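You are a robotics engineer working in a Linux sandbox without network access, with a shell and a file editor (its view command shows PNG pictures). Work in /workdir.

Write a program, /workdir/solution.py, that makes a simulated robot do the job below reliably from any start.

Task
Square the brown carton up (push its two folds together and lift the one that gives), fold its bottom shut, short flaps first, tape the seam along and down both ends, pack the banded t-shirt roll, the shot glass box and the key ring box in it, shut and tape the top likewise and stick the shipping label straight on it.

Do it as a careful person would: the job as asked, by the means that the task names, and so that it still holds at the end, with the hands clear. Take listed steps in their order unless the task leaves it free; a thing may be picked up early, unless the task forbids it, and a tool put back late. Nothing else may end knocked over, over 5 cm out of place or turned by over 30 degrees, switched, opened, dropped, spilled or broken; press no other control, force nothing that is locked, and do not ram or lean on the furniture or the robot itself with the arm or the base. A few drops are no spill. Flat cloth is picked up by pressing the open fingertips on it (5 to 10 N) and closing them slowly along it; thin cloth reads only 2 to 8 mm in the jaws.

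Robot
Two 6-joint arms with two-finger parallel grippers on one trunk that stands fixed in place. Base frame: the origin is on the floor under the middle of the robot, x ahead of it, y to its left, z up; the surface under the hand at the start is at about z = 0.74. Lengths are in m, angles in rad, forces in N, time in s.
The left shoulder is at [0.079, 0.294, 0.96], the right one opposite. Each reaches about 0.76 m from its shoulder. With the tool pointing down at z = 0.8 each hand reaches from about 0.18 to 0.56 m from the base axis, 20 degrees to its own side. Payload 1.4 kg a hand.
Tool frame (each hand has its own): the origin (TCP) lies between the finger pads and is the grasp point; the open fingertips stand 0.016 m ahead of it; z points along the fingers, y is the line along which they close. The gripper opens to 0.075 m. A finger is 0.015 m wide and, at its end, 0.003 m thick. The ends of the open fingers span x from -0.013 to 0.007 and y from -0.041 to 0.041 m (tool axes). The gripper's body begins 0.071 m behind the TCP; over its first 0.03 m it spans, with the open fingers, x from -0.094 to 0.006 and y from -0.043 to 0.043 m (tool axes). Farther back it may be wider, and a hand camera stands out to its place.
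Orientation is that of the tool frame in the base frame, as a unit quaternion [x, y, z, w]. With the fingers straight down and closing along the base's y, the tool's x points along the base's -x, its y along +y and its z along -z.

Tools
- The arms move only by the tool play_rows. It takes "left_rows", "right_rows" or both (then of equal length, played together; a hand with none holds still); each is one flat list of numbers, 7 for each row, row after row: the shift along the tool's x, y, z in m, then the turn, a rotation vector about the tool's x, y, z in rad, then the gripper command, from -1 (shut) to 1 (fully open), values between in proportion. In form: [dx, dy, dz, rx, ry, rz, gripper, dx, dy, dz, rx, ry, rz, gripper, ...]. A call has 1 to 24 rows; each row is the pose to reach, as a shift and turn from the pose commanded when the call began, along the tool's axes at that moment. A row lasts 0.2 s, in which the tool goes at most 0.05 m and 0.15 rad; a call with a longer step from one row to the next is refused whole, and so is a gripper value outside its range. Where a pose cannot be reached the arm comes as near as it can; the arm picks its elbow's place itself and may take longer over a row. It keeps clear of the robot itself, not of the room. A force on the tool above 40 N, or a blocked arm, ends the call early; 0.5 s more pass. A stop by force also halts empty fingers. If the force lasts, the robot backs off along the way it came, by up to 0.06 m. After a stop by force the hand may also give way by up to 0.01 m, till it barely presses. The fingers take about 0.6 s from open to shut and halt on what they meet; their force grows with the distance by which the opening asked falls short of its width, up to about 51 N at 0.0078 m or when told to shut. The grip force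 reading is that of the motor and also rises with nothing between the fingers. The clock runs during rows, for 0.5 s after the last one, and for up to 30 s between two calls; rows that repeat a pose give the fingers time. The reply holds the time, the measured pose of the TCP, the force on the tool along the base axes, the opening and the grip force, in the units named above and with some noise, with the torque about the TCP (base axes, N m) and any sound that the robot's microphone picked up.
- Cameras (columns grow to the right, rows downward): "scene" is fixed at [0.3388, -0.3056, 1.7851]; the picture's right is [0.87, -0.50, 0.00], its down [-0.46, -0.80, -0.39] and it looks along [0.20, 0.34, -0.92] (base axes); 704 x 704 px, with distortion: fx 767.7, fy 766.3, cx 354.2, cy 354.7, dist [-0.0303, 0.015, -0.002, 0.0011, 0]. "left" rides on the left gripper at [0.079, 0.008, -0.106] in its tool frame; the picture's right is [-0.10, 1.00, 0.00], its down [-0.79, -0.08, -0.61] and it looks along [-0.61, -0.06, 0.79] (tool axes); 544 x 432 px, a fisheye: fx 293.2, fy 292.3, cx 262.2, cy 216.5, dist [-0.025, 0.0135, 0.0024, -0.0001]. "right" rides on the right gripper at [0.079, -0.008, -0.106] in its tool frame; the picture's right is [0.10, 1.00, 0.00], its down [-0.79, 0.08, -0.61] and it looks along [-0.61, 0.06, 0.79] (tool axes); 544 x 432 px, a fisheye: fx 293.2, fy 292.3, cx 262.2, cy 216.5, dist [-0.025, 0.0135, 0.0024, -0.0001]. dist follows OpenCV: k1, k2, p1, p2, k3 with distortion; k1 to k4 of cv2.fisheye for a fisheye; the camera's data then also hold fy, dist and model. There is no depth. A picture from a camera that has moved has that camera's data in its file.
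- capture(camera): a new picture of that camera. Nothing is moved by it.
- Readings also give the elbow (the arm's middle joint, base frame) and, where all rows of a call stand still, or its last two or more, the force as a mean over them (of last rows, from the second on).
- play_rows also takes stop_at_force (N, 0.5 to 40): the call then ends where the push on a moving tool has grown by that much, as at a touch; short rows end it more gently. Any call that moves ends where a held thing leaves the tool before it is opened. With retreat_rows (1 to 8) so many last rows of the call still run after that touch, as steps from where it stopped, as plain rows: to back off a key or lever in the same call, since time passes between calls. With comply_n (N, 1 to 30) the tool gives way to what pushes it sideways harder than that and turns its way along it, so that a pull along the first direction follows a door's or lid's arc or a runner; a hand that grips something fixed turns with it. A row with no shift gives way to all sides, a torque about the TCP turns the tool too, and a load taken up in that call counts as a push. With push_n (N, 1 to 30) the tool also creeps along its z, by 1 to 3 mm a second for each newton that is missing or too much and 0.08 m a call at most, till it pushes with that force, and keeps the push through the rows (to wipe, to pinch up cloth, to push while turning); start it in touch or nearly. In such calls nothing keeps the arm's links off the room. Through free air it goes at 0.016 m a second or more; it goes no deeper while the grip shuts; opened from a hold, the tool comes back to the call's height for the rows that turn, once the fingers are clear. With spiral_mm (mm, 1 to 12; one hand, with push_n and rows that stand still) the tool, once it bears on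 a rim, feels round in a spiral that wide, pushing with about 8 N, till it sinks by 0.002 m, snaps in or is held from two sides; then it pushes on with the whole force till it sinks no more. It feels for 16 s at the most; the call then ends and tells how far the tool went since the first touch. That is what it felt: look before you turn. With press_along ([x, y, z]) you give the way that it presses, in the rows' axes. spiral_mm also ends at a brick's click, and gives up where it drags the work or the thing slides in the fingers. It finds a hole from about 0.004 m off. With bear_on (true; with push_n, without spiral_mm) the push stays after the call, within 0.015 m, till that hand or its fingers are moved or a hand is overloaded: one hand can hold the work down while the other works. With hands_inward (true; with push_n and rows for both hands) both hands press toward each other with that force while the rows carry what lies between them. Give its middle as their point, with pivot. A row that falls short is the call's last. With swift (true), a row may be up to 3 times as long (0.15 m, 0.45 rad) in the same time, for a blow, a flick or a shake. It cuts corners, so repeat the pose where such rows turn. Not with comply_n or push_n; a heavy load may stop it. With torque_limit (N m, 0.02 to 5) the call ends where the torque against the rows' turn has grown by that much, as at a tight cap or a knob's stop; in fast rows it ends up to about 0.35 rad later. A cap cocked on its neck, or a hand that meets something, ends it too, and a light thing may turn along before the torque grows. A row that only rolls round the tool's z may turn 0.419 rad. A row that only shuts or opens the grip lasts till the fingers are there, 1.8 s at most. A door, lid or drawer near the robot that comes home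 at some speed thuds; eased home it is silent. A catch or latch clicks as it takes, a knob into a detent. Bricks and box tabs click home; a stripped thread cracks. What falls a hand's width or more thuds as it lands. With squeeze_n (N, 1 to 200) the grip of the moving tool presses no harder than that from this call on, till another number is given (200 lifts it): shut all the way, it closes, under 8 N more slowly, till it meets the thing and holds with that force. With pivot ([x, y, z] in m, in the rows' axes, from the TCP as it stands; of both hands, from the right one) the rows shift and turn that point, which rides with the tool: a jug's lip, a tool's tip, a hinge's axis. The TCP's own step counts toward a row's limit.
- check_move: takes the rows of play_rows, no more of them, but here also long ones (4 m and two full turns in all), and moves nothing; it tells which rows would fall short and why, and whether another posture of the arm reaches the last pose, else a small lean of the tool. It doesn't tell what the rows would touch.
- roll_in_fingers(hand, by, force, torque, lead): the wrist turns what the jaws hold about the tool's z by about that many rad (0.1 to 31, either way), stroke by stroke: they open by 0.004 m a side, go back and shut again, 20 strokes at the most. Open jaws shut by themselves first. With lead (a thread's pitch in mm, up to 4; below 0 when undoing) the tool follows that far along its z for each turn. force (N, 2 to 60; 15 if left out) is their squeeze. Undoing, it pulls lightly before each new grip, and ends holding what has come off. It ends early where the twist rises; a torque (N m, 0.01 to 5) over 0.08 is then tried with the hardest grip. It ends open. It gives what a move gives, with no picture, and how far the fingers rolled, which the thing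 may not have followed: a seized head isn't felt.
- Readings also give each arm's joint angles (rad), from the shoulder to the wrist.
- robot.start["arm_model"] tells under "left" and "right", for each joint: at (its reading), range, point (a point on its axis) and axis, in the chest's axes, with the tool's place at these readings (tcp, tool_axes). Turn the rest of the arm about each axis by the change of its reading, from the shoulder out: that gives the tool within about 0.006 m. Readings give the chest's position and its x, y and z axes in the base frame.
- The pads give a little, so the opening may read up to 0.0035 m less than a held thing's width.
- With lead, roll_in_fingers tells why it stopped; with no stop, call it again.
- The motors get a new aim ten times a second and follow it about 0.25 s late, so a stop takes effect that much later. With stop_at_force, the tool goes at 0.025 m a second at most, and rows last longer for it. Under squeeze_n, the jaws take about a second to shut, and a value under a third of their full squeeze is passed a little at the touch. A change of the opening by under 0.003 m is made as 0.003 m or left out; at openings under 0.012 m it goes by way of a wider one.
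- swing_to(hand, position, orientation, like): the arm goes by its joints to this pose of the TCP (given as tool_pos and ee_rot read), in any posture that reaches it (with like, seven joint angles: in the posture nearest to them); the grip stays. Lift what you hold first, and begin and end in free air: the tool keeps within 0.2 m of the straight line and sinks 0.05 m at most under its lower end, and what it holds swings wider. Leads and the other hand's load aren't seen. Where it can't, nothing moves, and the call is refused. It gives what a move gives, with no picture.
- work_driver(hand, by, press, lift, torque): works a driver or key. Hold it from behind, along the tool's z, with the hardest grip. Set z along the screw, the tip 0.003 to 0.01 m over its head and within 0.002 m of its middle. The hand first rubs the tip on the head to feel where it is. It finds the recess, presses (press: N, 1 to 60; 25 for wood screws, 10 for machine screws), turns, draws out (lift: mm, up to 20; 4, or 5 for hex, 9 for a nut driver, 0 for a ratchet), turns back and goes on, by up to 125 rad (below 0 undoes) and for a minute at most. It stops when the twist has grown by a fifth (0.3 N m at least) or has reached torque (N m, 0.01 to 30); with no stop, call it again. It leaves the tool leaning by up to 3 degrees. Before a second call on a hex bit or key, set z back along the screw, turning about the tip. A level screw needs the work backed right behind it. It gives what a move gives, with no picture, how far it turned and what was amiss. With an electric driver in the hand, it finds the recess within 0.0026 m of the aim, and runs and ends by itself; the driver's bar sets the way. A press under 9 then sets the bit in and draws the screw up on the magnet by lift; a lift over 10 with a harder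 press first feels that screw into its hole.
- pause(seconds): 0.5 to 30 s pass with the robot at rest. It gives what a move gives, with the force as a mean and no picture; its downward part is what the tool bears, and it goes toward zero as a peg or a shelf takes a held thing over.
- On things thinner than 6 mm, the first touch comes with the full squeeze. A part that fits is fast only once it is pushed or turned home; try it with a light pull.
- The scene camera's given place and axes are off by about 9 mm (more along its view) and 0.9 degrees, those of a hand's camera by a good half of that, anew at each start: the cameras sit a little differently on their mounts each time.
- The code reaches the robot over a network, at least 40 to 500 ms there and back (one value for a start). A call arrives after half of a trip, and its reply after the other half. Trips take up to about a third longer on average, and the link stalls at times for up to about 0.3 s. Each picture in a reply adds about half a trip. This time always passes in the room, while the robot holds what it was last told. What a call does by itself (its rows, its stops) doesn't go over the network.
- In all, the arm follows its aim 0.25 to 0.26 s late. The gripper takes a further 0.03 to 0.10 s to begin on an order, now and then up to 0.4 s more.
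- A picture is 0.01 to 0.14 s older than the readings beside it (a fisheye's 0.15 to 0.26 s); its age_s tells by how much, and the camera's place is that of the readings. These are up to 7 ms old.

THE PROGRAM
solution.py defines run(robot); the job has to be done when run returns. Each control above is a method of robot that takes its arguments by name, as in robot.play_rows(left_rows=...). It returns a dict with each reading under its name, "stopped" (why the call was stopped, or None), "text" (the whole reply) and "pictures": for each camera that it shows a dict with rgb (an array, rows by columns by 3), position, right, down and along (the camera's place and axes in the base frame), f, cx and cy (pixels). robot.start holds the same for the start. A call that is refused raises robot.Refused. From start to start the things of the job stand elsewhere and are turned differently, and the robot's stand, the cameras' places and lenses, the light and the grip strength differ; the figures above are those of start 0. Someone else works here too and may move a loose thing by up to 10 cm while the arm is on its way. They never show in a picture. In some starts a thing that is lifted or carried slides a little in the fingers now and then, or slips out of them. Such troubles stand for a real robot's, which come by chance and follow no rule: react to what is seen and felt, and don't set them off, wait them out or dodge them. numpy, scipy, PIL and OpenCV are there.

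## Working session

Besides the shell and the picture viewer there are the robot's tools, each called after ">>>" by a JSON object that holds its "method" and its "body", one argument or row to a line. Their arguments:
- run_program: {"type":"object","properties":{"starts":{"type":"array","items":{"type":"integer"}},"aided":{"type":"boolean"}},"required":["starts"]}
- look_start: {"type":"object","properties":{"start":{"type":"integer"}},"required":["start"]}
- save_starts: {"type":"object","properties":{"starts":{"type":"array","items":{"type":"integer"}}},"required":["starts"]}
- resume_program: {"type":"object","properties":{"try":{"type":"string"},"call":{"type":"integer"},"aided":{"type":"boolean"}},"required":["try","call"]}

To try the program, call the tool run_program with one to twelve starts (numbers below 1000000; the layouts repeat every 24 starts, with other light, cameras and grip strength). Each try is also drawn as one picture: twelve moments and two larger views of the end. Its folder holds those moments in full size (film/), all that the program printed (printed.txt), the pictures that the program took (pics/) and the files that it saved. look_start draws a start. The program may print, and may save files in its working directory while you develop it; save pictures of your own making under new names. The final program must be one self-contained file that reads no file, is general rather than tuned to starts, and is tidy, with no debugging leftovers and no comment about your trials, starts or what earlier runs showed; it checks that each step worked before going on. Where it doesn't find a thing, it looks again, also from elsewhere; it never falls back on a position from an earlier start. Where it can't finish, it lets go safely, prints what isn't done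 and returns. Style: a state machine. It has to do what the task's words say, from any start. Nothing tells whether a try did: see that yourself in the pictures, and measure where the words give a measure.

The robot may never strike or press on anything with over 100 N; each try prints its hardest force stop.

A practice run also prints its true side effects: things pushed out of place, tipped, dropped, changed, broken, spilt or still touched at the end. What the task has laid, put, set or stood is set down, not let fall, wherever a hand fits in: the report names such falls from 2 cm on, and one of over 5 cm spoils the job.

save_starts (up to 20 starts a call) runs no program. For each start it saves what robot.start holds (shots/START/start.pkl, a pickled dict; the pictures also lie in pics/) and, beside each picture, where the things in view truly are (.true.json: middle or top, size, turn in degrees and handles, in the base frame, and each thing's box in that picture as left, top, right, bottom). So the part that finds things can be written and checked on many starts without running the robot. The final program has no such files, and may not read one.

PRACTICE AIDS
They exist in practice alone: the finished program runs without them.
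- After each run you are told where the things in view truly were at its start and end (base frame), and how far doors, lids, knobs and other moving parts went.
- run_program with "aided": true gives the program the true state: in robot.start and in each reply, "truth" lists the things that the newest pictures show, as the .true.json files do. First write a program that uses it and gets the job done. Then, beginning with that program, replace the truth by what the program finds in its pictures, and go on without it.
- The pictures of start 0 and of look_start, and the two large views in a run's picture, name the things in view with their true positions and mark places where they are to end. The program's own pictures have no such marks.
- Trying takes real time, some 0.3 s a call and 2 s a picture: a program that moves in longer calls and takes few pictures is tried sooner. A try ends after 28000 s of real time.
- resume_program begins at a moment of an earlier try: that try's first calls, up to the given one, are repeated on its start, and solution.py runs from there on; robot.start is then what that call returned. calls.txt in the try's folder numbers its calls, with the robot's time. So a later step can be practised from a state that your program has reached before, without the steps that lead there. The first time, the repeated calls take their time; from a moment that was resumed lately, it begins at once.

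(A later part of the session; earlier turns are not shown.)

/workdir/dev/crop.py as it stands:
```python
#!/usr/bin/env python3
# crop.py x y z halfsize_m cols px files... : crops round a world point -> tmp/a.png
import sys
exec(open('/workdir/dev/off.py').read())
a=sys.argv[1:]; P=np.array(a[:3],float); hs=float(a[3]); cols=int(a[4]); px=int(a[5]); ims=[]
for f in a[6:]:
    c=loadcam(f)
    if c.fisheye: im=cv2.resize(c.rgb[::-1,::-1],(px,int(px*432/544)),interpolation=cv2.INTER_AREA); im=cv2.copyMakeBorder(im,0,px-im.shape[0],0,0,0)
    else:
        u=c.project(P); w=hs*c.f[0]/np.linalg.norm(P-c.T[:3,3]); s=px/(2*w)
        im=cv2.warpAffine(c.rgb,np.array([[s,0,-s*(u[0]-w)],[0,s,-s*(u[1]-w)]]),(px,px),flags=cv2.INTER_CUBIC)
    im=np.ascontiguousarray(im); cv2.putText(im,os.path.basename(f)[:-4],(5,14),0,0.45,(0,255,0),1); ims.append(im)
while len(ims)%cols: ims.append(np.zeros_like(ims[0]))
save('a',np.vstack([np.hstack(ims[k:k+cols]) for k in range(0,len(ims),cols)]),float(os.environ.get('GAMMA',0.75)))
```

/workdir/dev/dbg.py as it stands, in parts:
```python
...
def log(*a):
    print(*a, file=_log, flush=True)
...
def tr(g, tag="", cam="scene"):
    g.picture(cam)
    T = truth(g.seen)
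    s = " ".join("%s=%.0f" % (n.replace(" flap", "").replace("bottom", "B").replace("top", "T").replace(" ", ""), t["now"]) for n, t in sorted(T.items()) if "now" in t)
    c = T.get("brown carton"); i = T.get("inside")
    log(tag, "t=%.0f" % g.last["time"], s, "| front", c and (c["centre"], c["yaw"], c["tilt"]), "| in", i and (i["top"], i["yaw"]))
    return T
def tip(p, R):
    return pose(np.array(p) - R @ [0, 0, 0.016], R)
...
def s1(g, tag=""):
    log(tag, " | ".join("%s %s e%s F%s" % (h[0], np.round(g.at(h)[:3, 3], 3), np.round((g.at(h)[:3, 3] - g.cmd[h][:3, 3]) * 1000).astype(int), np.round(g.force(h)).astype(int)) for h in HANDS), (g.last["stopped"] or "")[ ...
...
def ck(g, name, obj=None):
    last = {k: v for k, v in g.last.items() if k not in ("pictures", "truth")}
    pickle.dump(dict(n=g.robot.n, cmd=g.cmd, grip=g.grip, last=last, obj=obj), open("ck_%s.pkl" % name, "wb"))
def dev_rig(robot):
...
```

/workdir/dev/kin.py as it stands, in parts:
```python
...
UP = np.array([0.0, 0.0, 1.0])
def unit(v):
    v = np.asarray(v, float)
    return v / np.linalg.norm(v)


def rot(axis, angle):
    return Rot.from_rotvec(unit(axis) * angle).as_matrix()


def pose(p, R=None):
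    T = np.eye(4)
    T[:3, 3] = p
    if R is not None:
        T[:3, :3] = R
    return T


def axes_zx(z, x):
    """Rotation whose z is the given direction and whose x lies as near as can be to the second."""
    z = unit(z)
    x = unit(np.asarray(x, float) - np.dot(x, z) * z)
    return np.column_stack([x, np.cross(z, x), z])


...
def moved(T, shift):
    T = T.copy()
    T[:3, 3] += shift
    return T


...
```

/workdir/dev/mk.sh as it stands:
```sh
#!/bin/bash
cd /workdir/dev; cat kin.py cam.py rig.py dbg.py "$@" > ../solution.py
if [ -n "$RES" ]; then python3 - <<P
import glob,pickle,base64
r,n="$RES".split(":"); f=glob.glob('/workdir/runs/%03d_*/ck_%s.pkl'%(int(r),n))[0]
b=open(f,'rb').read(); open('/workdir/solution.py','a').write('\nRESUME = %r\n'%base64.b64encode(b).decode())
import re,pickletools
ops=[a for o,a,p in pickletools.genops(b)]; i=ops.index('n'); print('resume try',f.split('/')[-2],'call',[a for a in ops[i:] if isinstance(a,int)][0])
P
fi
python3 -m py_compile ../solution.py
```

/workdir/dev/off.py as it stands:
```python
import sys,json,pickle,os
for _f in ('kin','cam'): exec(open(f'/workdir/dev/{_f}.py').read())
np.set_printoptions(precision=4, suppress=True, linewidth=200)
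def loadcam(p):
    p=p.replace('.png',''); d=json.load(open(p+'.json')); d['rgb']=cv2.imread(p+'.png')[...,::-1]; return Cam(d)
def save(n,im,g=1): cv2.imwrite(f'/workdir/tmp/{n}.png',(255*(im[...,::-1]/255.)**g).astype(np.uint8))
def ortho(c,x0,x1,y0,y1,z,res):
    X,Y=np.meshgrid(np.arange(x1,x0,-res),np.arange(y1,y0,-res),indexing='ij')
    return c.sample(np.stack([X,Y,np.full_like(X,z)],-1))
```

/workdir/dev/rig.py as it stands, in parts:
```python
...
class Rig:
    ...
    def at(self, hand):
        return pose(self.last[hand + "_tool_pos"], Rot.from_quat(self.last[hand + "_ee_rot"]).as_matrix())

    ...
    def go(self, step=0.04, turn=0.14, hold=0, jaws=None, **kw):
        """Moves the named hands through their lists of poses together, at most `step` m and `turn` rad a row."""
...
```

View /workdir/tmp/a.png

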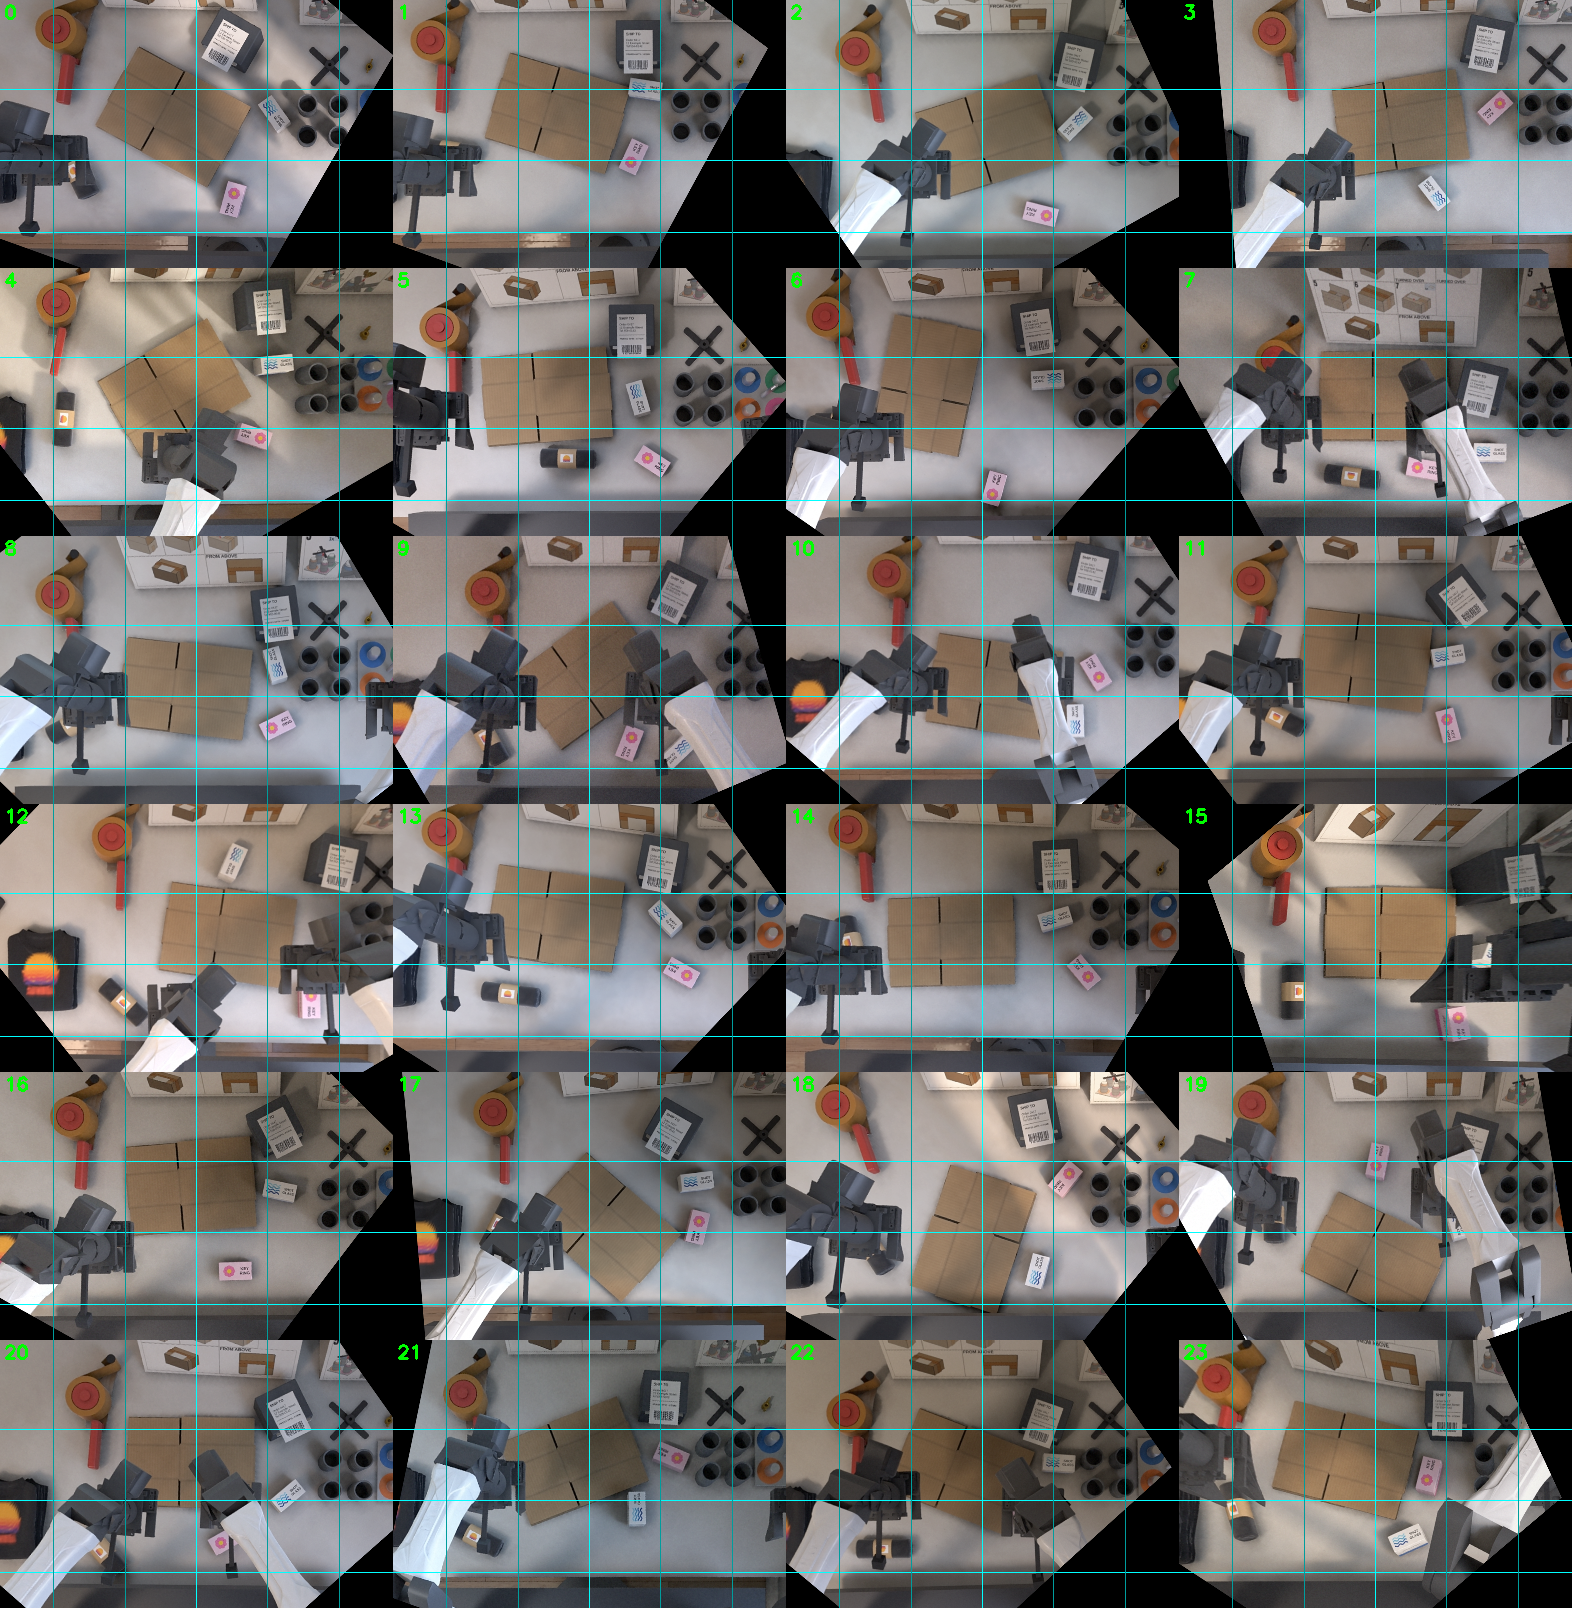

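```bash
cd /workdir; cat >> dev/dbg.py <<'E'
def variant():
    for k in range(100):
        try:
            os.close(os.open("/workdir/tmp/var_%d" % k, os.O_CREAT | os.O_EXCL)); return k
        except FileExistsError: pass
        except Exception as e:
            log("no variant", e); return 0
E
sed -i 's#^cd /workdir/dev;#rm -f /workdir/tmp/var_*; cd /workdir/dev;#' dev/mk.sh
cat > dev/e7.py <<'E'
def run(robot):
    g = dev_rig(robot)
    v = variant(); push, tl, tr_ = [(0.035, 0.25, 0.45), (0.05, 0.35, 0.9), (0.035, 0.1, 0.2)][v]; log("variant", v)
    X = 0.501; yl = 0.277; yh = 0.068; W = 0.15
    RL = axes_zx([0.15, -tl, -1], [-1, 0, 0]); RR = axes_zx([0.15, tr_, -1], [-1, 0, 0])
    L = tip([X, yl + 0.025, 0.742], RL); R = tip([X, yh - W - 0.025, 0.742], RR)
    g.go(left=[moved(L, [-0.03, 0, 0.12]), moved(L, [0, 0, 0.02])], right=[moved(R, [0, 0, 0.12]), moved(R, [0, 0, 0.02])], jaws={"left": 0, "right": 0})
    g.go(left=L, right=R, step=0.01); s1(g, "down")
    L1 = moved(L, [0, -0.021 - push, -0.004]); R1 = moved(R, [0, 0.021 + push, -0.002])
    g.go(left=L1, right=R1, step=0.008); s1(g, "push"); tr(g)
    def arc(a, p):
        a = np.radians(a); f = np.array([X, yh - W * np.cos(a), 0.742 + W * np.sin(a)])
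        return tip(f + p * unit(np.array([X, yl, 0.742]) - f) - [0, 0.004, 0], RR)
    for a, p in [(8, push), (16, push), (30, push * 0.8), (45, push * 0.6), (60, push * 0.5), (80, push * 0.5)]:
        g.go(right=arc(a, p), left=moved(L, [0, -0.021 - p, -0.004]), step=0.008); s1(g, a); tr(g)
    ck(g, "sq")
E
dev/mk.sh e7.py; cat dev/show dev/last
```

```text
#!/bin/bash
R=$(/workdir/dev/last $1); echo $R; cut -c1-300 $R/log.txt | sed 's/[a-z]*[BT]=-\?0 //g'; tail -5 $R/printed.txt; tail -1 $R/calls.txt
#!/bin/bash
ls -d /workdir/runs/*/ | sort -V | tail -n ${1:-1} | head -1
```

>>> {"method": "run_program", "body": {
  "starts": [14,14,14],
  "aided": true
}}

```text
start 14: the program ran to its end; ended at 23 s after 16 calls; force stops 0; side effects: carton right is still touched; carton left is still touched; picture: runs/018_start14/film.png
truly, at the start (base frame, m): banded t-shirt roll middle [0.453, 0.375, 0.76], turned 15.0 degrees; brown carton inside top [0.418, 0.173, 0.818], turned -88.0 degrees; shot glass box middle [0.525, -0.192, 0.762], turned -73.0 degrees; key ring box middle [0.381, -0.274, 0.753], turned 40.0 degrees; shipping label middle [0.641, -0.197, 0.815], turned -86.0 degrees; brown carton left bottom flap middle [0.377, 0.202, 0.748], turned to 0.0 degrees (shut 90.0, open 0.0); brown carton front bottom flap middle [0.374, 0.172, 0.742], turned to 0.0 degrees (shut 90.0, open 0.0); brown carton left wall middle [0.462, 0.205, 0.748], turned to 2.0 degrees (shut 90.0, open 0.0); silicone wrap middle [0.472, -0.398, 0.772], turned -90.0 degrees; silicone wrap middle [0.472, -0.315, 0.772], turned -90.0 degrees; brown carton back bottom flap middle [0.38, 0.022, 0.751], turned to 0.0 degrees (shut 90.0, open 0.0); brown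 carton left top flap middle [0.547, 0.208, 0.748], turned to 0.0 degrees (shut 90.0, open 0.0); brown carton front top flap middle [0.552, 0.178, 0.742], turned to 0.0 degrees (shut 90.0, open 0.0); brown carton right bottom flap middle [0.385, -0.008, 0.744], turned to -0.0 degrees (shut 90.0, open 0.0); brown carton back wall middle [0.468, 0.025, 0.751], turned to 178.0 degrees (shut 90.0, open 0.0); silicone wrap middle [0.555, -0.398, 0.772], turned -90.0 degrees
truly, at the end (base frame, m): banded t-shirt roll middle [0.453, 0.375, 0.76], turned 15.0 degrees; brown carton inside top [0.423, 0.218, 0.853], turned -85.0 degrees; shot glass box middle [0.525, -0.192, 0.762], turned -73.0 degrees; key ring box middle [0.381, -0.274, 0.753], turned 40.0 degrees; shipping label middle [0.641, -0.197, 0.815], turned -86.0 degrees; brown carton left wall middle [0.468, 0.223, 0.777], turned to 2.0 degrees (shut 90.0, open 0.0); brown carton left top flap middle [0.553, 0.23, 0.778], turned to 0.0 degrees (shut 90.0, open 0.0); brown carton right wall middle [0.485, 0.028, 0.855], turned to 2.0 degrees (shut 90.0, open 0.0); brown carton front top flap middle [0.559, 0.201, 0.783], turned to 0.0 degrees (shut 90.0, open 0.0); brown carton back wall middle [0.482, 0.058, 0.849], turned to 178.0 degrees (shut 90.0, open 0.0); brown carton back top flap middle [0.571, 0.066, 0.85], turned to 0.0 degrees (shut 90.0, open 0.0); brown carton right bottom flap middle [0.4, 0.021, 0.854], turned to -0.0 degrees (shut 90.0, open 0.0); brown carton left bottom flap middle [0.384, 0.215, 0.776], turned to 0.0 degrees (shut 90.0, open 0.0); brown carton back bottom flap middle [0.394, 0.051, 0.848], turned to 0.0 degrees (shut 90.0, open 0.0); brown carton front bottom flap middle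 [0.382, 0.185, 0.782], turned to 0.0 degrees (shut 90.0, open 0.0); label feeder middle [0.667, -0.195, 0.777], turned -86.0 degrees
truly, parts that move: brown carton left bottom flap turns from 90 (shut) to 0 (open) degrees: 0 at the start, 0 to 0 on the way, 0 at the end; brown carton front bottom flap turns from 90 (shut) to 0 (open) degrees: 0 at the start, 0 to 0 on the way, 0 at the end; brown carton left wall turns from 90 (shut) to 0 (open) degrees: 2 at the start, 2 to 2 on the way, 2 at the end; brown carton back bottom flap turns from 90 (shut) to 0 (open) degrees: 0 at the start, 0 to 0 on the way, 0 at the end; brown carton left top flap turns from 90 (shut) to 0 (open) degrees: 0 at the start, 0 to 0 on the way, 0 at the end; brown carton front top flap turns from 90 (shut) to 0 (open) degrees: 0 at the start, 0 to 0 on the way, 0 at the end; brown carton right bottom flap turns from 90 (shut) to 0 (open) degrees: -0 at the start, -0 to -0 on the way, -0 at the end; brown carton back wall turns from 90 (shut) to 0 (open) degrees: 178 at the start, 178 to 178 on the way, 178 at the end
```

```bash
cd /workdir; dev/show; ls tmp/var* runs | tail -5;  dev/crop.py 0.47 0.08 0.78 0.25 3 400 $(ls $(dev/last)/pics/*scene.png | tail -6)
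```

```text
/workdir/runs/018_start14/
variant 0
down l [0.502 0.311 0.761] e[3 5 4] F[7 0 0] | r [ 0.503 -0.114  0.764] e[ 4 -1  8] F[-1  0  3] 
push l [0.5   0.278 0.755] e[ 1 29  1] F[0 6 3] | r [ 0.499 -0.084  0.757] e[  0 -27   2] F[-4 -7  5] 
 t=7 backwall=178 leftwall=2 rightwall=2 | front None | in ([0.42, 0.17, 0.819], -89.0)
8 l [0.499 0.278 0.755] e[ 1 29  1] F[1 6 3] | r [ 0.495 -0.084  0.759] e[ -4 -28 -16] F[ 3 -5 -3] 
 t=9 backwall=178 leftwall=2 rightwall=2 | front None | in ([0.418, 0.171, 0.819], -89.0)
16 l [0.499 0.278 0.755] e[ 1 29  1] F[1 6 3] | r [ 0.495 -0.084  0.777] e[ -4 -32 -17] F[-6 -8 -1] 
 t=12 backwall=178 leftwall=2 rightwall=2 | front None | in ([0.418, 0.175, 0.824], -89.0)
30 l [0.499 0.279 0.755] e[ 1 22  1] F[-1  4  1] | r [ 0.498 -0.08   0.81 ] e[ -1 -35 -16] F[-2 -8 -1] 
 t=14 backwall=178 leftwall=2 rightwall=2 | front None | in ([0.419, 0.182, 0.833], -89.0)
45 l [0.499 0.283 0.755] e[ 1 19  1] F[-2  4  1] | r [ 0.504 -0.069  0.844] e[  5 -41 -12] F[-6 -9 -2] 
 t=17 backwall=178 leftwall=2 rightwall=2 | front None | in ([0.42, 0.194, 0.841], -88.0)
60 l [0.5   0.292 0.755] e[ 1 25  1] F[-3  5  0] | r [ 0.507 -0.049  0.875] e[  8 -48  -4] F[ 8 -8  3] 
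 t=19 backwall=178 leftwall=2 rightwall=2 | front None | in ([0.421, 0.211, 0.848], -87.0)
!!REACH right -0.01 [0.5409 1.2557 0.2402 1.2999 1.2883 0.6197] [0.4988 0.0463 0.8949]
80 l [0.5   0.295 0.754] e[ 1 27  1] F[-3  6  2] | r [ 0.516 -0.034  0.898] e[ 17 -81   3] F[  1 -15   6] 
 t=22 backwall=178 leftwall=2 rightwall=2 | front None | in ([0.423, 0.218, 0.853], -85.0)
16 22.8 s capture
014_start7
015_start7
016_start7
017_start7
018_start14
```

View /workdir/tmp/a.png

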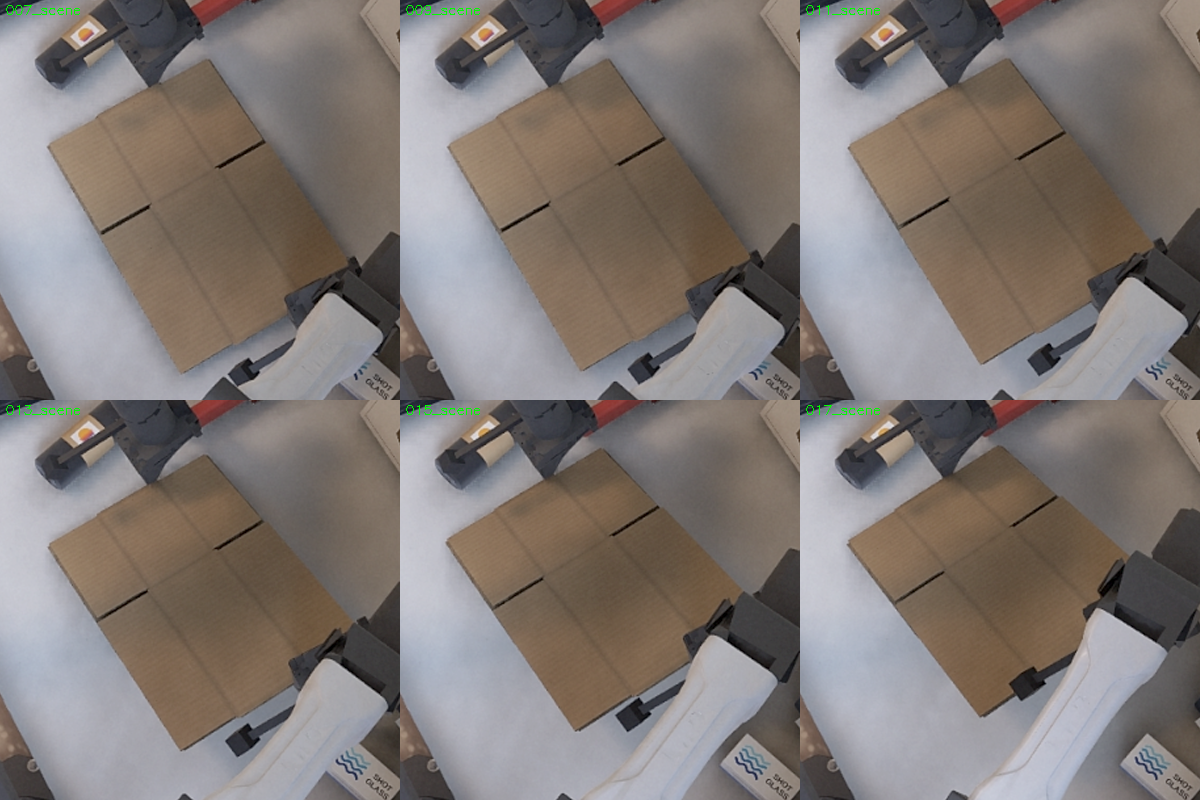

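```bash
cd /workdir; python3 - <<'E'
s=open('dev/e7.py').read()
s=s.replace("[(0.035, 0.25, 0.45), (0.05, 0.35, 0.9), (0.035, 0.1, 0.2)]","[(0.075, 0.35, 0.9), (0.065, 0.1, 0.2)]")
s=s.replace("[(8, push), (16, push), (30, push * 0.8), (45, push * 0.6), (60, push * 0.5), (80, push * 0.5)]","[(10, push), (20, push), (30, push), (45, push * 0.6)]")
open('dev/e7.py','w').write(s)
E
dev/mk.sh e7.py
```

```text
(no output)
```

>>> {"method": "run_program", "body": {
  "starts": [38,62],
  "aided": true
}}

```text
start 38: the program ran to its end; ended at 15 s after 12 calls; force stops 1, the hardest at 40 N; side effects: none; picture: runs/019_start38/film.png
truly, at the start (base frame, m): banded t-shirt roll middle [0.453, 0.375, 0.76], turned 15.0 degrees; brown carton inside top [0.418, 0.173, 0.818], turned -88.0 degrees; shot glass box middle [0.525, -0.192, 0.762], turned -73.0 degrees; key ring box middle [0.381, -0.274, 0.753], turned 40.0 degrees; shipping label middle [0.641, -0.197, 0.815], turned -86.0 degrees; silicone wrap middle [0.472, -0.398, 0.772], turned -90.0 degrees; brown carton front bottom flap middle [0.374, 0.172, 0.742], turned to 0.0 degrees (shut 90.0, open 0.0); brown carton left bottom flap middle [0.377, 0.202, 0.748], turned to 0.0 degrees (shut 90.0, open 0.0); brown carton back bottom flap middle [0.38, 0.022, 0.751], turned to 0.0 degrees (shut 90.0, open 0.0); oven rack middle [0.532, -0.54, 0.799], turned -90.0 degrees; silicone wrap middle [0.472, -0.315, 0.772], turned -90.0 degrees; white shot glass middle [0.467, -0.676, 0.78], turned -90.0 degrees; silicone wrap middle [0.555, -0.398, 0.772], turned -90.0 degrees; brown carton left wall middle [0.462, 0.205, 0.748], turned to 2.0 degrees (shut 90.0, open 0.0); brown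 carton right bottom flap middle [0.385, -0.008, 0.744], turned to -0.0 degrees (shut 90.0, open 0.0); brown carton back wall middle [0.468, 0.025, 0.751], turned to 178.0 degrees (shut 90.0, open 0.0)
truly, at the end (base frame, m): banded t-shirt roll middle [0.453, 0.375, 0.76], turned 15.0 degrees; brown carton inside top [0.42, 0.111, 0.818], turned -95.0 degrees; shot glass box middle [0.524, -0.199, 0.762], turned -75.0 degrees; key ring box middle [0.381, -0.274, 0.753], turned 40.0 degrees; shipping label middle [0.641, -0.197, 0.815], turned -86.0 degrees; brown carton back wall middle [0.452, -0.042, 0.751], turned to 178.0 degrees (shut 90.0, open 0.0); brown carton back top flap middle [0.541, -0.049, 0.751], turned to -0.1 degrees (shut 90.0, open 0.0); brown carton left wall middle [0.467, 0.137, 0.748], turned to 2.0 degrees (shut 90.0, open 0.0); brown carton left top flap middle [0.552, 0.131, 0.748], turned to 0.0 degrees (shut 90.0, open 0.0); brown carton front top flap middle [0.553, 0.1, 0.742], turned to 0.2 degrees (shut 90.0, open 0.0); brown carton left bottom flap middle [0.382, 0.144, 0.748], turned to -0.0 degrees (shut 90.0, open 0.0); brown carton back bottom flap middle [0.364, -0.035, 0.751], turned to -0.0 degrees (shut 90.0, open 0.0); brown carton front bottom flap middle [0.376, 0.115, 0.742], turned to 0.0 degrees (shut 90.0, open 0.0); label feeder middle [0.667, -0.195, 0.777], turned -86.0 degrees; red tape gun middle [0.721, 0.355, 0.769], turned 5.0 degrees; silicone wrap middle [0.472, -0.315, 0.772], turned -90.0 degrees
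truly, parts that move: brown carton front bottom flap turns from 90 (shut) to 0 (open) degrees: 0 at the start, 0 to 0 on the way, 0 at the end; brown carton left bottom flap turns from 90 (shut) to 0 (open) degrees: 0 at the start, 0 to 0 on the way, -0 at the end; brown carton back bottom flap turns from 90 (shut) to 0 (open) degrees: 0 at the start, 0 to 0 on the way, -0 at the end; brown carton left wall turns from 90 (shut) to 0 (open) degrees: 2 at the start, 2 to 2 on the way, 2 at the end; brown carton right bottom flap turns from 90 (shut) to 0 (open) degrees: -0 at the start, -0 to -0 on the way, 0 at the end; brown carton back wall turns from 90 (shut) to 0 (open) degrees: 178 at the start, 178 to 178 on the way, 178 at the end; brown carton left top flap turns from 90 (shut) to 0 (open) degrees: 0 at the start, 0 to 0 on the way, 0 at the end; brown carton right wall turns from 90 (shut) to 0 (open) degrees: 2 at the start, 2 to 2 on the way, 2 at the end

start 62: the program ran to its end; ended at 14 s after 12 calls; force stops 0; side effects: carton left is still touched; carton right is still touched; picture: runs/019_start62/film.png
truly, at the start (base frame, m): banded t-shirt roll middle [0.453, 0.375, 0.76], turned 15.0 degrees; brown carton inside top [0.418, 0.173, 0.818], turned -88.0 degrees; shot glass box middle [0.525, -0.192, 0.762], turned -73.0 degrees; key ring box middle [0.381, -0.274, 0.753], turned 40.0 degrees; shipping label middle [0.641, -0.197, 0.815], turned -86.0 degrees; brown carton left bottom flap middle [0.377, 0.202, 0.748], turned to 0.0 degrees (shut 90.0, open 0.0); brown carton front bottom flap middle [0.374, 0.172, 0.742], turned to 0.0 degrees (shut 90.0, open 0.0); brown carton left wall middle [0.462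, 0.205, 0.748], turned to 2.0 degrees (shut 90.0, open 0.0); brown carton back bottom flap middle [0.38, 0.022, 0.751], turned to 0.0 degrees (shut 90.0, open 0.0); silicone wrap middle [0.472, -0.398, 0.772], turned -90.0 degrees; brown carton back wall middle [0.468, 0.025, 0.751], turned to 178.0 degrees (shut 90.0, open 0.0); brown carton right bottom flap middle [0.385, -0.008, 0.744], turned to -0.0 degrees (shut 90.0, open 0.0); brown carton left top flap middle [0.547, 0.208, 0.748], turned to 0.0 degrees (shut 90.0, open 0.0); silicone wrap middle [0.472, -0.315, 0.772], turned -90.0 degrees; brown carton front top flap middle [0.552, 0.178, 0.742], turned to 0.0 degrees (shut 90.0, open 0.0); brown carton right wall middle [0.47, -0.005, 0.744], turned to 2.0 degrees (shut 90.0, open 0.0)
truly, at the end (base frame, m): banded t-shirt roll middle [0.453, 0.375, 0.76], turned 15.0 degrees; brown carton inside top [0.421, 0.191, 0.841], turned -89.0 degrees; shot glass box middle [0.525, -0.192, 0.762], turned -73.0 degrees; key ring box middle [0.381, -0.274, 0.753], turned 40.0 degrees; shipping label middle [0.641, -0.197, 0.815], turned -86.0 degrees; brown carton left wall middle [0.466, 0.205, 0.765], turned to 2.0 degrees (shut 90.0, open 0.0); brown carton right wall middle [0.47, -0.001, 0.811], turned to 2.0 degrees (shut 90.0, open 0.0); brown carton left top flap middle [0.551, 0.206, 0.765], turned to 0.0 degrees (shut 90.0, open 0.0); brown carton back wall middle [0.469, 0.03, 0.81], turned to 178.0 degrees (shut 90.0, open 0.0); brown carton front top flap middle [0.555, 0.176, 0.766], turned to 0.1 degrees (shut 90.0, open 0.0); brown carton back top flap middle [0.558, 0.032, 0.81], turned to 0.0 degrees (shut 90.0, open 0.0); brown carton right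 bottom flap middle [0.385, -0.002, 0.811], turned to -0.0 degrees (shut 90.0, open 0.0); brown carton left bottom flap middle [0.381, 0.203, 0.765], turned to 0.0 degrees (shut 90.0, open 0.0); brown carton back bottom flap middle [0.381, 0.028, 0.81], turned to 0.0 degrees (shut 90.0, open 0.0); brown carton front bottom flap middle [0.378, 0.172, 0.766], turned to -0.0 degrees (shut 90.0, open 0.0); label feeder middle [0.667, -0.195, 0.777], turned -86.0 degrees
truly, parts that move: brown carton left bottom flap turns from 90 (shut) to 0 (open) degrees: 0 at the start, 0 to 0 on the way, 0 at the end; brown carton front bottom flap turns from 90 (shut) to 0 (open) degrees: 0 at the start, 0 to 0 on the way, -0 at the end; brown carton left wall turns from 90 (shut) to 0 (open) degrees: 2 at the start, 2 to 2 on the way, 2 at the end; brown carton back bottom flap turns from 90 (shut) to 0 (open) degrees: 0 at the start, 0 to 0 on the way, 0 at the end; brown carton back wall turns from 90 (shut) to 0 (open) degrees: 178 at the start, 178 to 178 on the way, 178 at the end; brown carton right bottom flap turns from 90 (shut) to 0 (open) degrees: -0 at the start, -0 to -0 on the way, -0 at the end; brown carton left top flap turns from 90 (shut) to 0 (open) degrees: 0 at the start, 0 to 0 on the way, 0 at the end; brown carton front top flap turns from 90 (shut) to 0 (open) degrees: 0 at the start, 0 to 0.1 on the way, 0.1 at the end
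```

```bash
cd /workdir; dev/show 2; dev/show
```

```text
/workdir/runs/019_start38/
variant 0
down l [0.5   0.309 0.76 ] e[1 2 4] F[-5 -1  2] | r [ 0.501 -0.116  0.783] e[ 2  1 29] F[-11  -3  12] 
   >> stops so far: 1, the hardest at 40 N
   >> stopped in row 10 (right hand): the force on the tool passed its limit at 40 N (the readings are from after the stop); the commanded pose is now the measured one
push l [0.502 0.26  0.756] e[0 0 0] F[-2 -1  0] | r [ 0.511 -0.062  0.769] e[0 0 0] F[-2 -1  1] stopped in row 10 (right hand): the force on the tool passed its limit at 40 N (
 t=7 backwall=178 leftwall=2 rightwall=2 | front None | in ([0.42, 0.146, 0.818], -91.0)
   >> stops so far: 1, the hardest at 40 N
10 l [0.5   0.216 0.755] e[2 5 2] F[3 1 0] | r [ 0.497 -0.021  0.773] e[-2 -1 -2] F[-7 -3  3] 
 t=10 backwall=178 leftwall=2 rightwall=2 | front None | in ([0.42, 0.112, 0.818], -95.0)
   >> stops so far: 1, the hardest at 40 N
20 l [0.5   0.216 0.754] e[1 5 2] F[1 1 1] | r [ 0.495 -0.016  0.785] e[-4 -3 -9] F[-1  0 -1] 
 t=11 backwall=178 leftwall=2 rightwall=2 | front None | in ([0.42, 0.111, 0.818], -95.0)
   >> stops so far: 1, the hardest at 40 N
30 l [0.5   0.216 0.754] e[1 5 2] F[1 1 1] | r [ 0.496 -0.005  0.803] e[-3 -2 -9] F[-1 -1  0] 
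 t=13 backwall=178 leftwall=2 rightwall=2 | front None | in ([0.42, 0.111, 0.818], -95.0)
   >> stops so far: 1, the hardest at 40 N
45 l [0.499 0.239 0.755] e[ 1 -2  2] F[-2 -1  1] | r [ 0.496 -0.009  0.837] e[-3  1 -9] F[ 0  0 -1] 
 t=15 backwall=178 leftwall=2 rightwall=2 | front None | in ([0.42, 0.111, 0.818], -95.0)
12 15.3 s capture
/workdir/runs/019_start62/
variant 1
down l [0.498 0.305 0.76 ] e[-1  1  2] F[-9  0  2] | r [ 0.499 -0.11   0.76 ] e[1 0 3] F[2 0 1] 
push l [0.5   0.276 0.759] e[ 1 58  6] F[-4 11  3] | r [ 0.499 -0.078  0.758] e[  0 -54   3] F[  0 -10   4] 
 t=7 backwall=178 leftwall=2 rightwall=2 | front None | in ([0.42, 0.171, 0.819], -89.0)
10 l [0.502 0.273 0.759] e[ 3 55  6] F[-3 11  2] | r [ 0.492 -0.08   0.764] e[ -6 -59 -15] F[ 6 -7 -2] 
 t=9 backwall=178 leftwall=2 rightwall=2 | front None | in ([0.419, 0.172, 0.821], -90.0)
20 l [0.502 0.273 0.759] e[ 3 55  5] F[-1  9  1] | r [ 0.494 -0.079  0.784] e[ -5 -63 -15] F[  0 -10  -1] 
 t=10 backwall=178 leftwall=2 rightwall=2 | front None | in ([0.42, 0.176, 0.826], -90.0)
30 l [0.502 0.273 0.759] e[ 3 56  5] F[-1 10  2] | r [ 0.498 -0.075  0.812] e[ -1 -69  -6] F[ -9 -16   1] 
 t=12 backwall=178 leftwall=2 rightwall=2 | front None | in ([0.421, 0.182, 0.833], -89.0)
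45 l [0.502 0.277 0.758] e[ 3 33  5] F[-7  5  4] | r [ 0.5   -0.068  0.844] e[  1 -60  -8] F[ -9 -14   0] 
 t=14 backwall=178 leftwall=2 rightwall=2 | front None | in ([0.421, 0.191, 0.841], -89.0)
12 13.7 s capture
```

```bash
cd /workdir
cat > dev/e8.py <<'E'
def flat_pose(g):
    """frame on the table: origin under the front/right crease's middle, x toward the top end, y toward the left fold"""
    t = tr(g)["inside"]; a = np.radians(t["yaw"] + 90); R = rot(UP, a)
    return pose(np.array([t["top"][0], t["top"][1], 0.74]) + R @ [0.044, -0.105, 0], R)
def run(robot):
    g = dev_rig(robot)
    C = flat_pose(g); D = pose([0.37, -0.01, 0.74])
    RL = axes_zx([0.1, -0.2, -1], [-1, 0, 0]); RR = axes_zx([0.1, 0.3, -1], [-1, 0, 0])
    def hands(C, h): return dict(left=C @ tip([0, 0.16, h], RL), right=C @ tip([0, -0.08, h], RR))
    g.go(**hands(C, 0.1), jaws={"left": 0, "right": 0}); g.go(**hands(C, 0.025)); g.go(**hands(C, -0.004), step=0.008); s1(g, "press")
    g.go(**hands(D, -0.004), step=0.01); s1(g, "drag"); g.go(**hands(D, 0.08))
    C = flat_pose(g); log(C[:3, 3]); ck(g, "std", C)
    RL = axes_zx([0.8, 0, -1], [0, 1, 0]); RR = axes_zx([0.35, 0.9, -1], [-1, 0, 0])
    L = C @ tip([-0.125 - 0.018, 0.12, 0.0], RL); R = C @ tip([0.02, -0.15 - 0.025, 0.004], RR)
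    g.go(left=[moved(L, [0, 0, 0.06]), moved(L, [0, 0, 0.02])], right=[moved(R, [0, 0, 0.08]), moved(R, [0, 0, 0.02])])
    g.go(left=moved(L, [0, 0, -0.012]), right=R, step=0.01); s1(g, "table")
    L[2, 3] = g.at("left")[2, 3] + 0.006
    g.go(left=moved(L, [0, 0, 0.004])); s1(g, "hover"); g.go(left=moved(L, [0.028, 0, 0]), step=0.005); s1(g, "slid")
    g.go(left=moved(L, [0.028, 0, -0.025]), step=0.005); s1(g, "pin")
    C = flat_pose(g)
    R1 = C @ tip([0.02, -0.15 + 0.015, 0.004], RR)
    g.go(right=R1, step=0.005)
    g.go(right=moved(R1, [0, 0.008, 0.04]), step=0.004); s1(g); tr(g); ck(g, "a", C)
    def arc(a, r):
        a = np.radians(a)
        return C @ tip([0.02, -r * np.cos(a) - 0.003 * np.sin(a), 0.003 + r * np.sin(a)], RR)
    g.go(right=[arc(a, 0.135 - 0.0007 * (a - 18)) for a in range(18, 41, 2)], step=0.01); s1(g); tr(g, "40")
    for top in (95, 125, 145, 165, 178):
        g.go(right=[arc(a, 0.12) for a in range(45, top + 1, 5)]); s1(g); tr(g, "at %d" % top)
        if top == 95: ck(g, "sq", C)
        g.go(right=[arc(a, 0.12) for a in range(top - 5, 39, -5)]); tr(g, "   back")
E
dev/mk.sh e8.py
```

```text
(no output)
```

>>> {"method": "run_program", "body": {
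  "starts": [14],
  "aided": true
}}

```text
start 14: the program ran to its end; ended at 94 s after 42 calls; force stops 0; side effects: none; picture: runs/020_start14/film.png
truly, at the start (base frame, m): banded t-shirt roll middle [0.453, 0.375, 0.76], turned 15.0 degrees; brown carton inside top [0.418, 0.173, 0.818], turned -88.0 degrees; shot glass box middle [0.525, -0.192, 0.762], turned -73.0 degrees; key ring box middle [0.381, -0.274, 0.753], turned 40.0 degrees; shipping label middle [0.641, -0.197, 0.815], turned -86.0 degrees; brown carton left bottom flap middle [0.377, 0.202, 0.748], turned to 0.0 degrees (shut 90.0, open 0.0); brown carton front bottom flap middle [0.374, 0.172, 0.742], turned to 0.0 degrees (shut 90.0, open 0.0); brown carton left wall middle [0.462, 0.205, 0.748], turned to 2.0 degrees (shut 90.0, open 0.0); silicone wrap middle [0.472, -0.398, 0.772], turned -90.0 degrees; silicone wrap middle [0.472, -0.315, 0.772], turned -90.0 degrees; brown carton back bottom flap middle [0.38, 0.022, 0.751], turned to 0.0 degrees (shut 90.0, open 0.0); brown carton left top flap middle [0.547, 0.208, 0.748], turned to 0.0 degrees (shut 90.0, open 0.0); brown carton front top flap middle [0.552, 0.178, 0.742], turned to 0.0 degrees (shut 90.0, open 0.0); brown carton right bottom flap middle [0.385, -0.008, 0.744], turned to -0.0 degrees (shut 90.0, open 0.0); brown carton back wall middle [0.468, 0.025, 0.751], turned to 178.0 degrees (shut 90.0, open 0.0); silicone wrap middle [0.555, -0.398, 0.772], turned -90.0 degrees
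truly, at the end (base frame, m): banded t-shirt roll middle [0.453, 0.375, 0.76], turned 15.0 degrees; brown carton inside top [0.36, 0.115, 0.818], turned -92.0 degrees; shot glass box middle [0.525, -0.192, 0.762], turned -73.0 degrees; key ring box middle [0.381, -0.274, 0.753], turned 40.0 degrees; shipping label middle [0.641, -0.197, 0.815], turned -86.0 degrees; brown carton left bottom flap middle [0.321, 0.146, 0.748], turned to 0.0 degrees (shut 90.0, open 0.0); brown carton front bottom flap middle [0.316, 0.116, 0.742], turned to 0.1 degrees (shut 90.0, open 0.0); brown carton right wall middle [0.4, -0.066, 0.744], turned to 2.0 degrees (shut 90.0, open 0.0); brown carton back wall middle [0.401, -0.036, 0.751], turned to 178.0 degrees (shut 90.0, open 0.0); brown carton back top flap middle [0.489, -0.038, 0.751], turned to 0.0 degrees (shut 90.0, open 0.0); brown carton right bottom flap middle [0.315, -0.064, 0.744], turned to 0.0 degrees (shut 90.0, open 0.0); brown carton back bottom flap middle [0.312, -0.033, 0.751], turned to 0.0 degrees (shut 90.0, open 0.0); brown carton left wall middle [0.405, 0.144, 0.748], turned to 2.0 degrees (shut 90.0, open 0.0); brown carton left top flap middle [0.49, 0.142, 0.748], turned to 0.0 degrees (shut 90.0, open 0.0); brown carton front top flap middle [0.493, 0.112, 0.742], turned to 0.1 degrees (shut 90.0, open 0.0); silicone wrap middle [0.472, -0.315, 0.772], turned -90.0 degrees
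truly, parts that move: brown carton left bottom flap turns from 90 (shut) to 0 (open) degrees: 0 at the start, 0 to 0 on the way, 0 at the end; brown carton front bottom flap turns from 90 (shut) to 0 (open) degrees: 0 at the start, 0 to 0.1 on the way, 0.1 at the end; brown carton left wall turns from 90 (shut) to 0 (open) degrees: 2 at the start, 2 to 2 on the way, 2 at the end; brown carton back bottom flap turns from 90 (shut) to 0 (open) degrees: 0 at the start, 0 to 0 on the way, 0 at the end; brown carton left top flap turns from 90 (shut) to 0 (open) degrees: 0 at the start, 0 to 0 on the way, 0 at the end; brown carton front top flap turns from 90 (shut) to 0 (open) degrees: 0 at the start, 0 to 0.1 on the way, 0.1 at the end; brown carton right bottom flap turns from 90 (shut) to 0 (open) degrees: -0 at the start, -0 to -0 on the way, 0 at the end; brown carton back wall turns from 90 (shut) to 0 (open) degrees: 178 at the start, 178 to 178 on the way, 178 at the end
```

```bash
cd /workdir; dev/show;  dev/crop.py 0.38 0.05 0.78 0.3 4 380 $(ls $(dev/last)/pics/*scene.png | tail -14 | sed -n '1p;2p;3p;5p;7p;9p;13p;14p')
```

```text
/workdir/runs/020_start14/
 t=0 backwall=178 leftwall=2 | front None | in ([0.418, 0.173, 0.818], -88.0)
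press l [0.46  0.234 0.765] e[ 2  1 13] F[-2  1  6] | r [ 0.468 -0.016  0.768] e[ 1 -1 17] F[ 0 -2  7] 
drag l [0.398 0.161 0.762] e[29  8 11] F[7 3 4] | r [ 0.394 -0.079  0.768] e[25 15 17] F[4 2 5] 
 t=12 backwall=178 leftwall=2 rightwall=2 | front None | in ([0.36, 0.115, 0.818], -92.0)
[0.4003 0.0085 0.74  ]
   >> left hand out of reach, approached as far as the arm can: row 14 (row 14: the arm would meet the robot's body; short by 0.015 m and 0.017 rad)
   >> left hand out of reach, approached as far as the arm can: row 1 (row 1: the arm would meet the robot's body; short by 0.007 m and 0.0 rad)
table l [0.256 0.13  0.811] e[ 4 -3 70] F[1 2 3] | r [ 0.412 -0.176  0.801] e[ 2  2 45] F[2 0 2] 
hover l [0.254 0.137 0.886] e[ 3  3 65] F[ 1  2 -2] | r [ 0.413 -0.177  0.801] e[ 3  1 46] F[0 1 1] 
slid l [0.28  0.137 0.882] e[ 1  3 65] F[-1  2 -1] | r [ 0.413 -0.177  0.801] e[ 3  1 46] F[0 1 0] 
pin l [0.282 0.136 0.859] e[ 2  2 68] F[0 0 1] | r [ 0.413 -0.177  0.801] e[ 3  1 46] F[-1  0  1] 
 t=23 backwall=178 leftwall=2 rightwall=2 | front None | in ([0.36, 0.115, 0.818], -92.0)
 l [0.281 0.136 0.859] e[ 2  2 67] F[-1  0  0] | r [ 0.409 -0.13   0.838] e[-2  0 42] F[ 1 -1 -1] 
 t=30 backwall=178 leftwall=2 rightwall=2 | front None | in ([0.36, 0.115, 0.818], -92.0)
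 l [0.281 0.136 0.859] e[ 2  3 67] F[ 0 -1  1] | r [ 0.411 -0.097  0.873] e[-1 -1 42] F[ 0 -1 -1] 
40 t=34 backwall=178 leftwall=2 rightwall=2 | front None | in ([0.36, 0.115, 0.818], -92.0)
 l [0.281 0.136 0.859] e[ 2  3 67] F[0 0 0] | r [0.415 0.003 0.919] e[-1 -2 45] F[-7 -5 -1] 
at 95 t=37 backwall=178 leftwall=2 rightwall=2 | front None | in ([0.36, 0.115, 0.818], -92.0)
   back t=41 backwall=178 leftwall=2 rightwall=2 | front None | in ([0.36, 0.115, 0.818], -92.0)
 l [0.281 0.136 0.859] e[ 2  3 67] F[0 0 1] | r [0.417 0.061 0.897] e[-1 -3 44] F[-4 -2  0] 
at 125 t=46 backwall=178 leftwall=2 rightwall=2 | front None | in ([0.36, 0.115, 0.818], -92.0)
   back t=51 backwall=178 leftwall=2 rightwall=2 | front None | in ([0.36, 0.115, 0.818], -92.0)
 l [0.281 0.137 0.858] e[ 2  3 67] F[0 0 0] | r [0.418 0.092 0.87 ] e[-1 -3 47] F[-5 -5  0] 
at 145 t=57 backwall=178 leftwall=2 rightwall=2 | front None | in ([0.36, 0.115, 0.818], -92.0)
   back t=63 backwall=178 leftwall=2 rightwall=2 | front None | in ([0.36, 0.115, 0.818], -92.0)
 l [0.281 0.137 0.858] e[ 2  3 66] F[0 1 1] | r [0.418 0.112 0.833] e[-2 -1 47] F[-2 -1  0] 
at 165 t=70 backwall=178 leftwall=2 rightwall=2 | front None | in ([0.36, 0.115, 0.818], -92.0)
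   back t=78 backwall=178 leftwall=2 rightwall=2 | front None | in ([0.36, 0.115, 0.818], -92.0)
 l [0.281 0.137 0.858] e[ 2  3 66] F[0 0 0] | r [0.419 0.116 0.812] e[-1 -1 47] F[2 2 0] 
at 178 t=86 backwall=178 leftwall=2 rightwall=2 | front None | in ([0.36, 0.115, 0.818], -92.0)
   back t=94 backwall=178 leftwall=2 rightwall=2 | front None | in ([0.36, 0.115, 0.818], -92.0)
42 94.1 s capture
```

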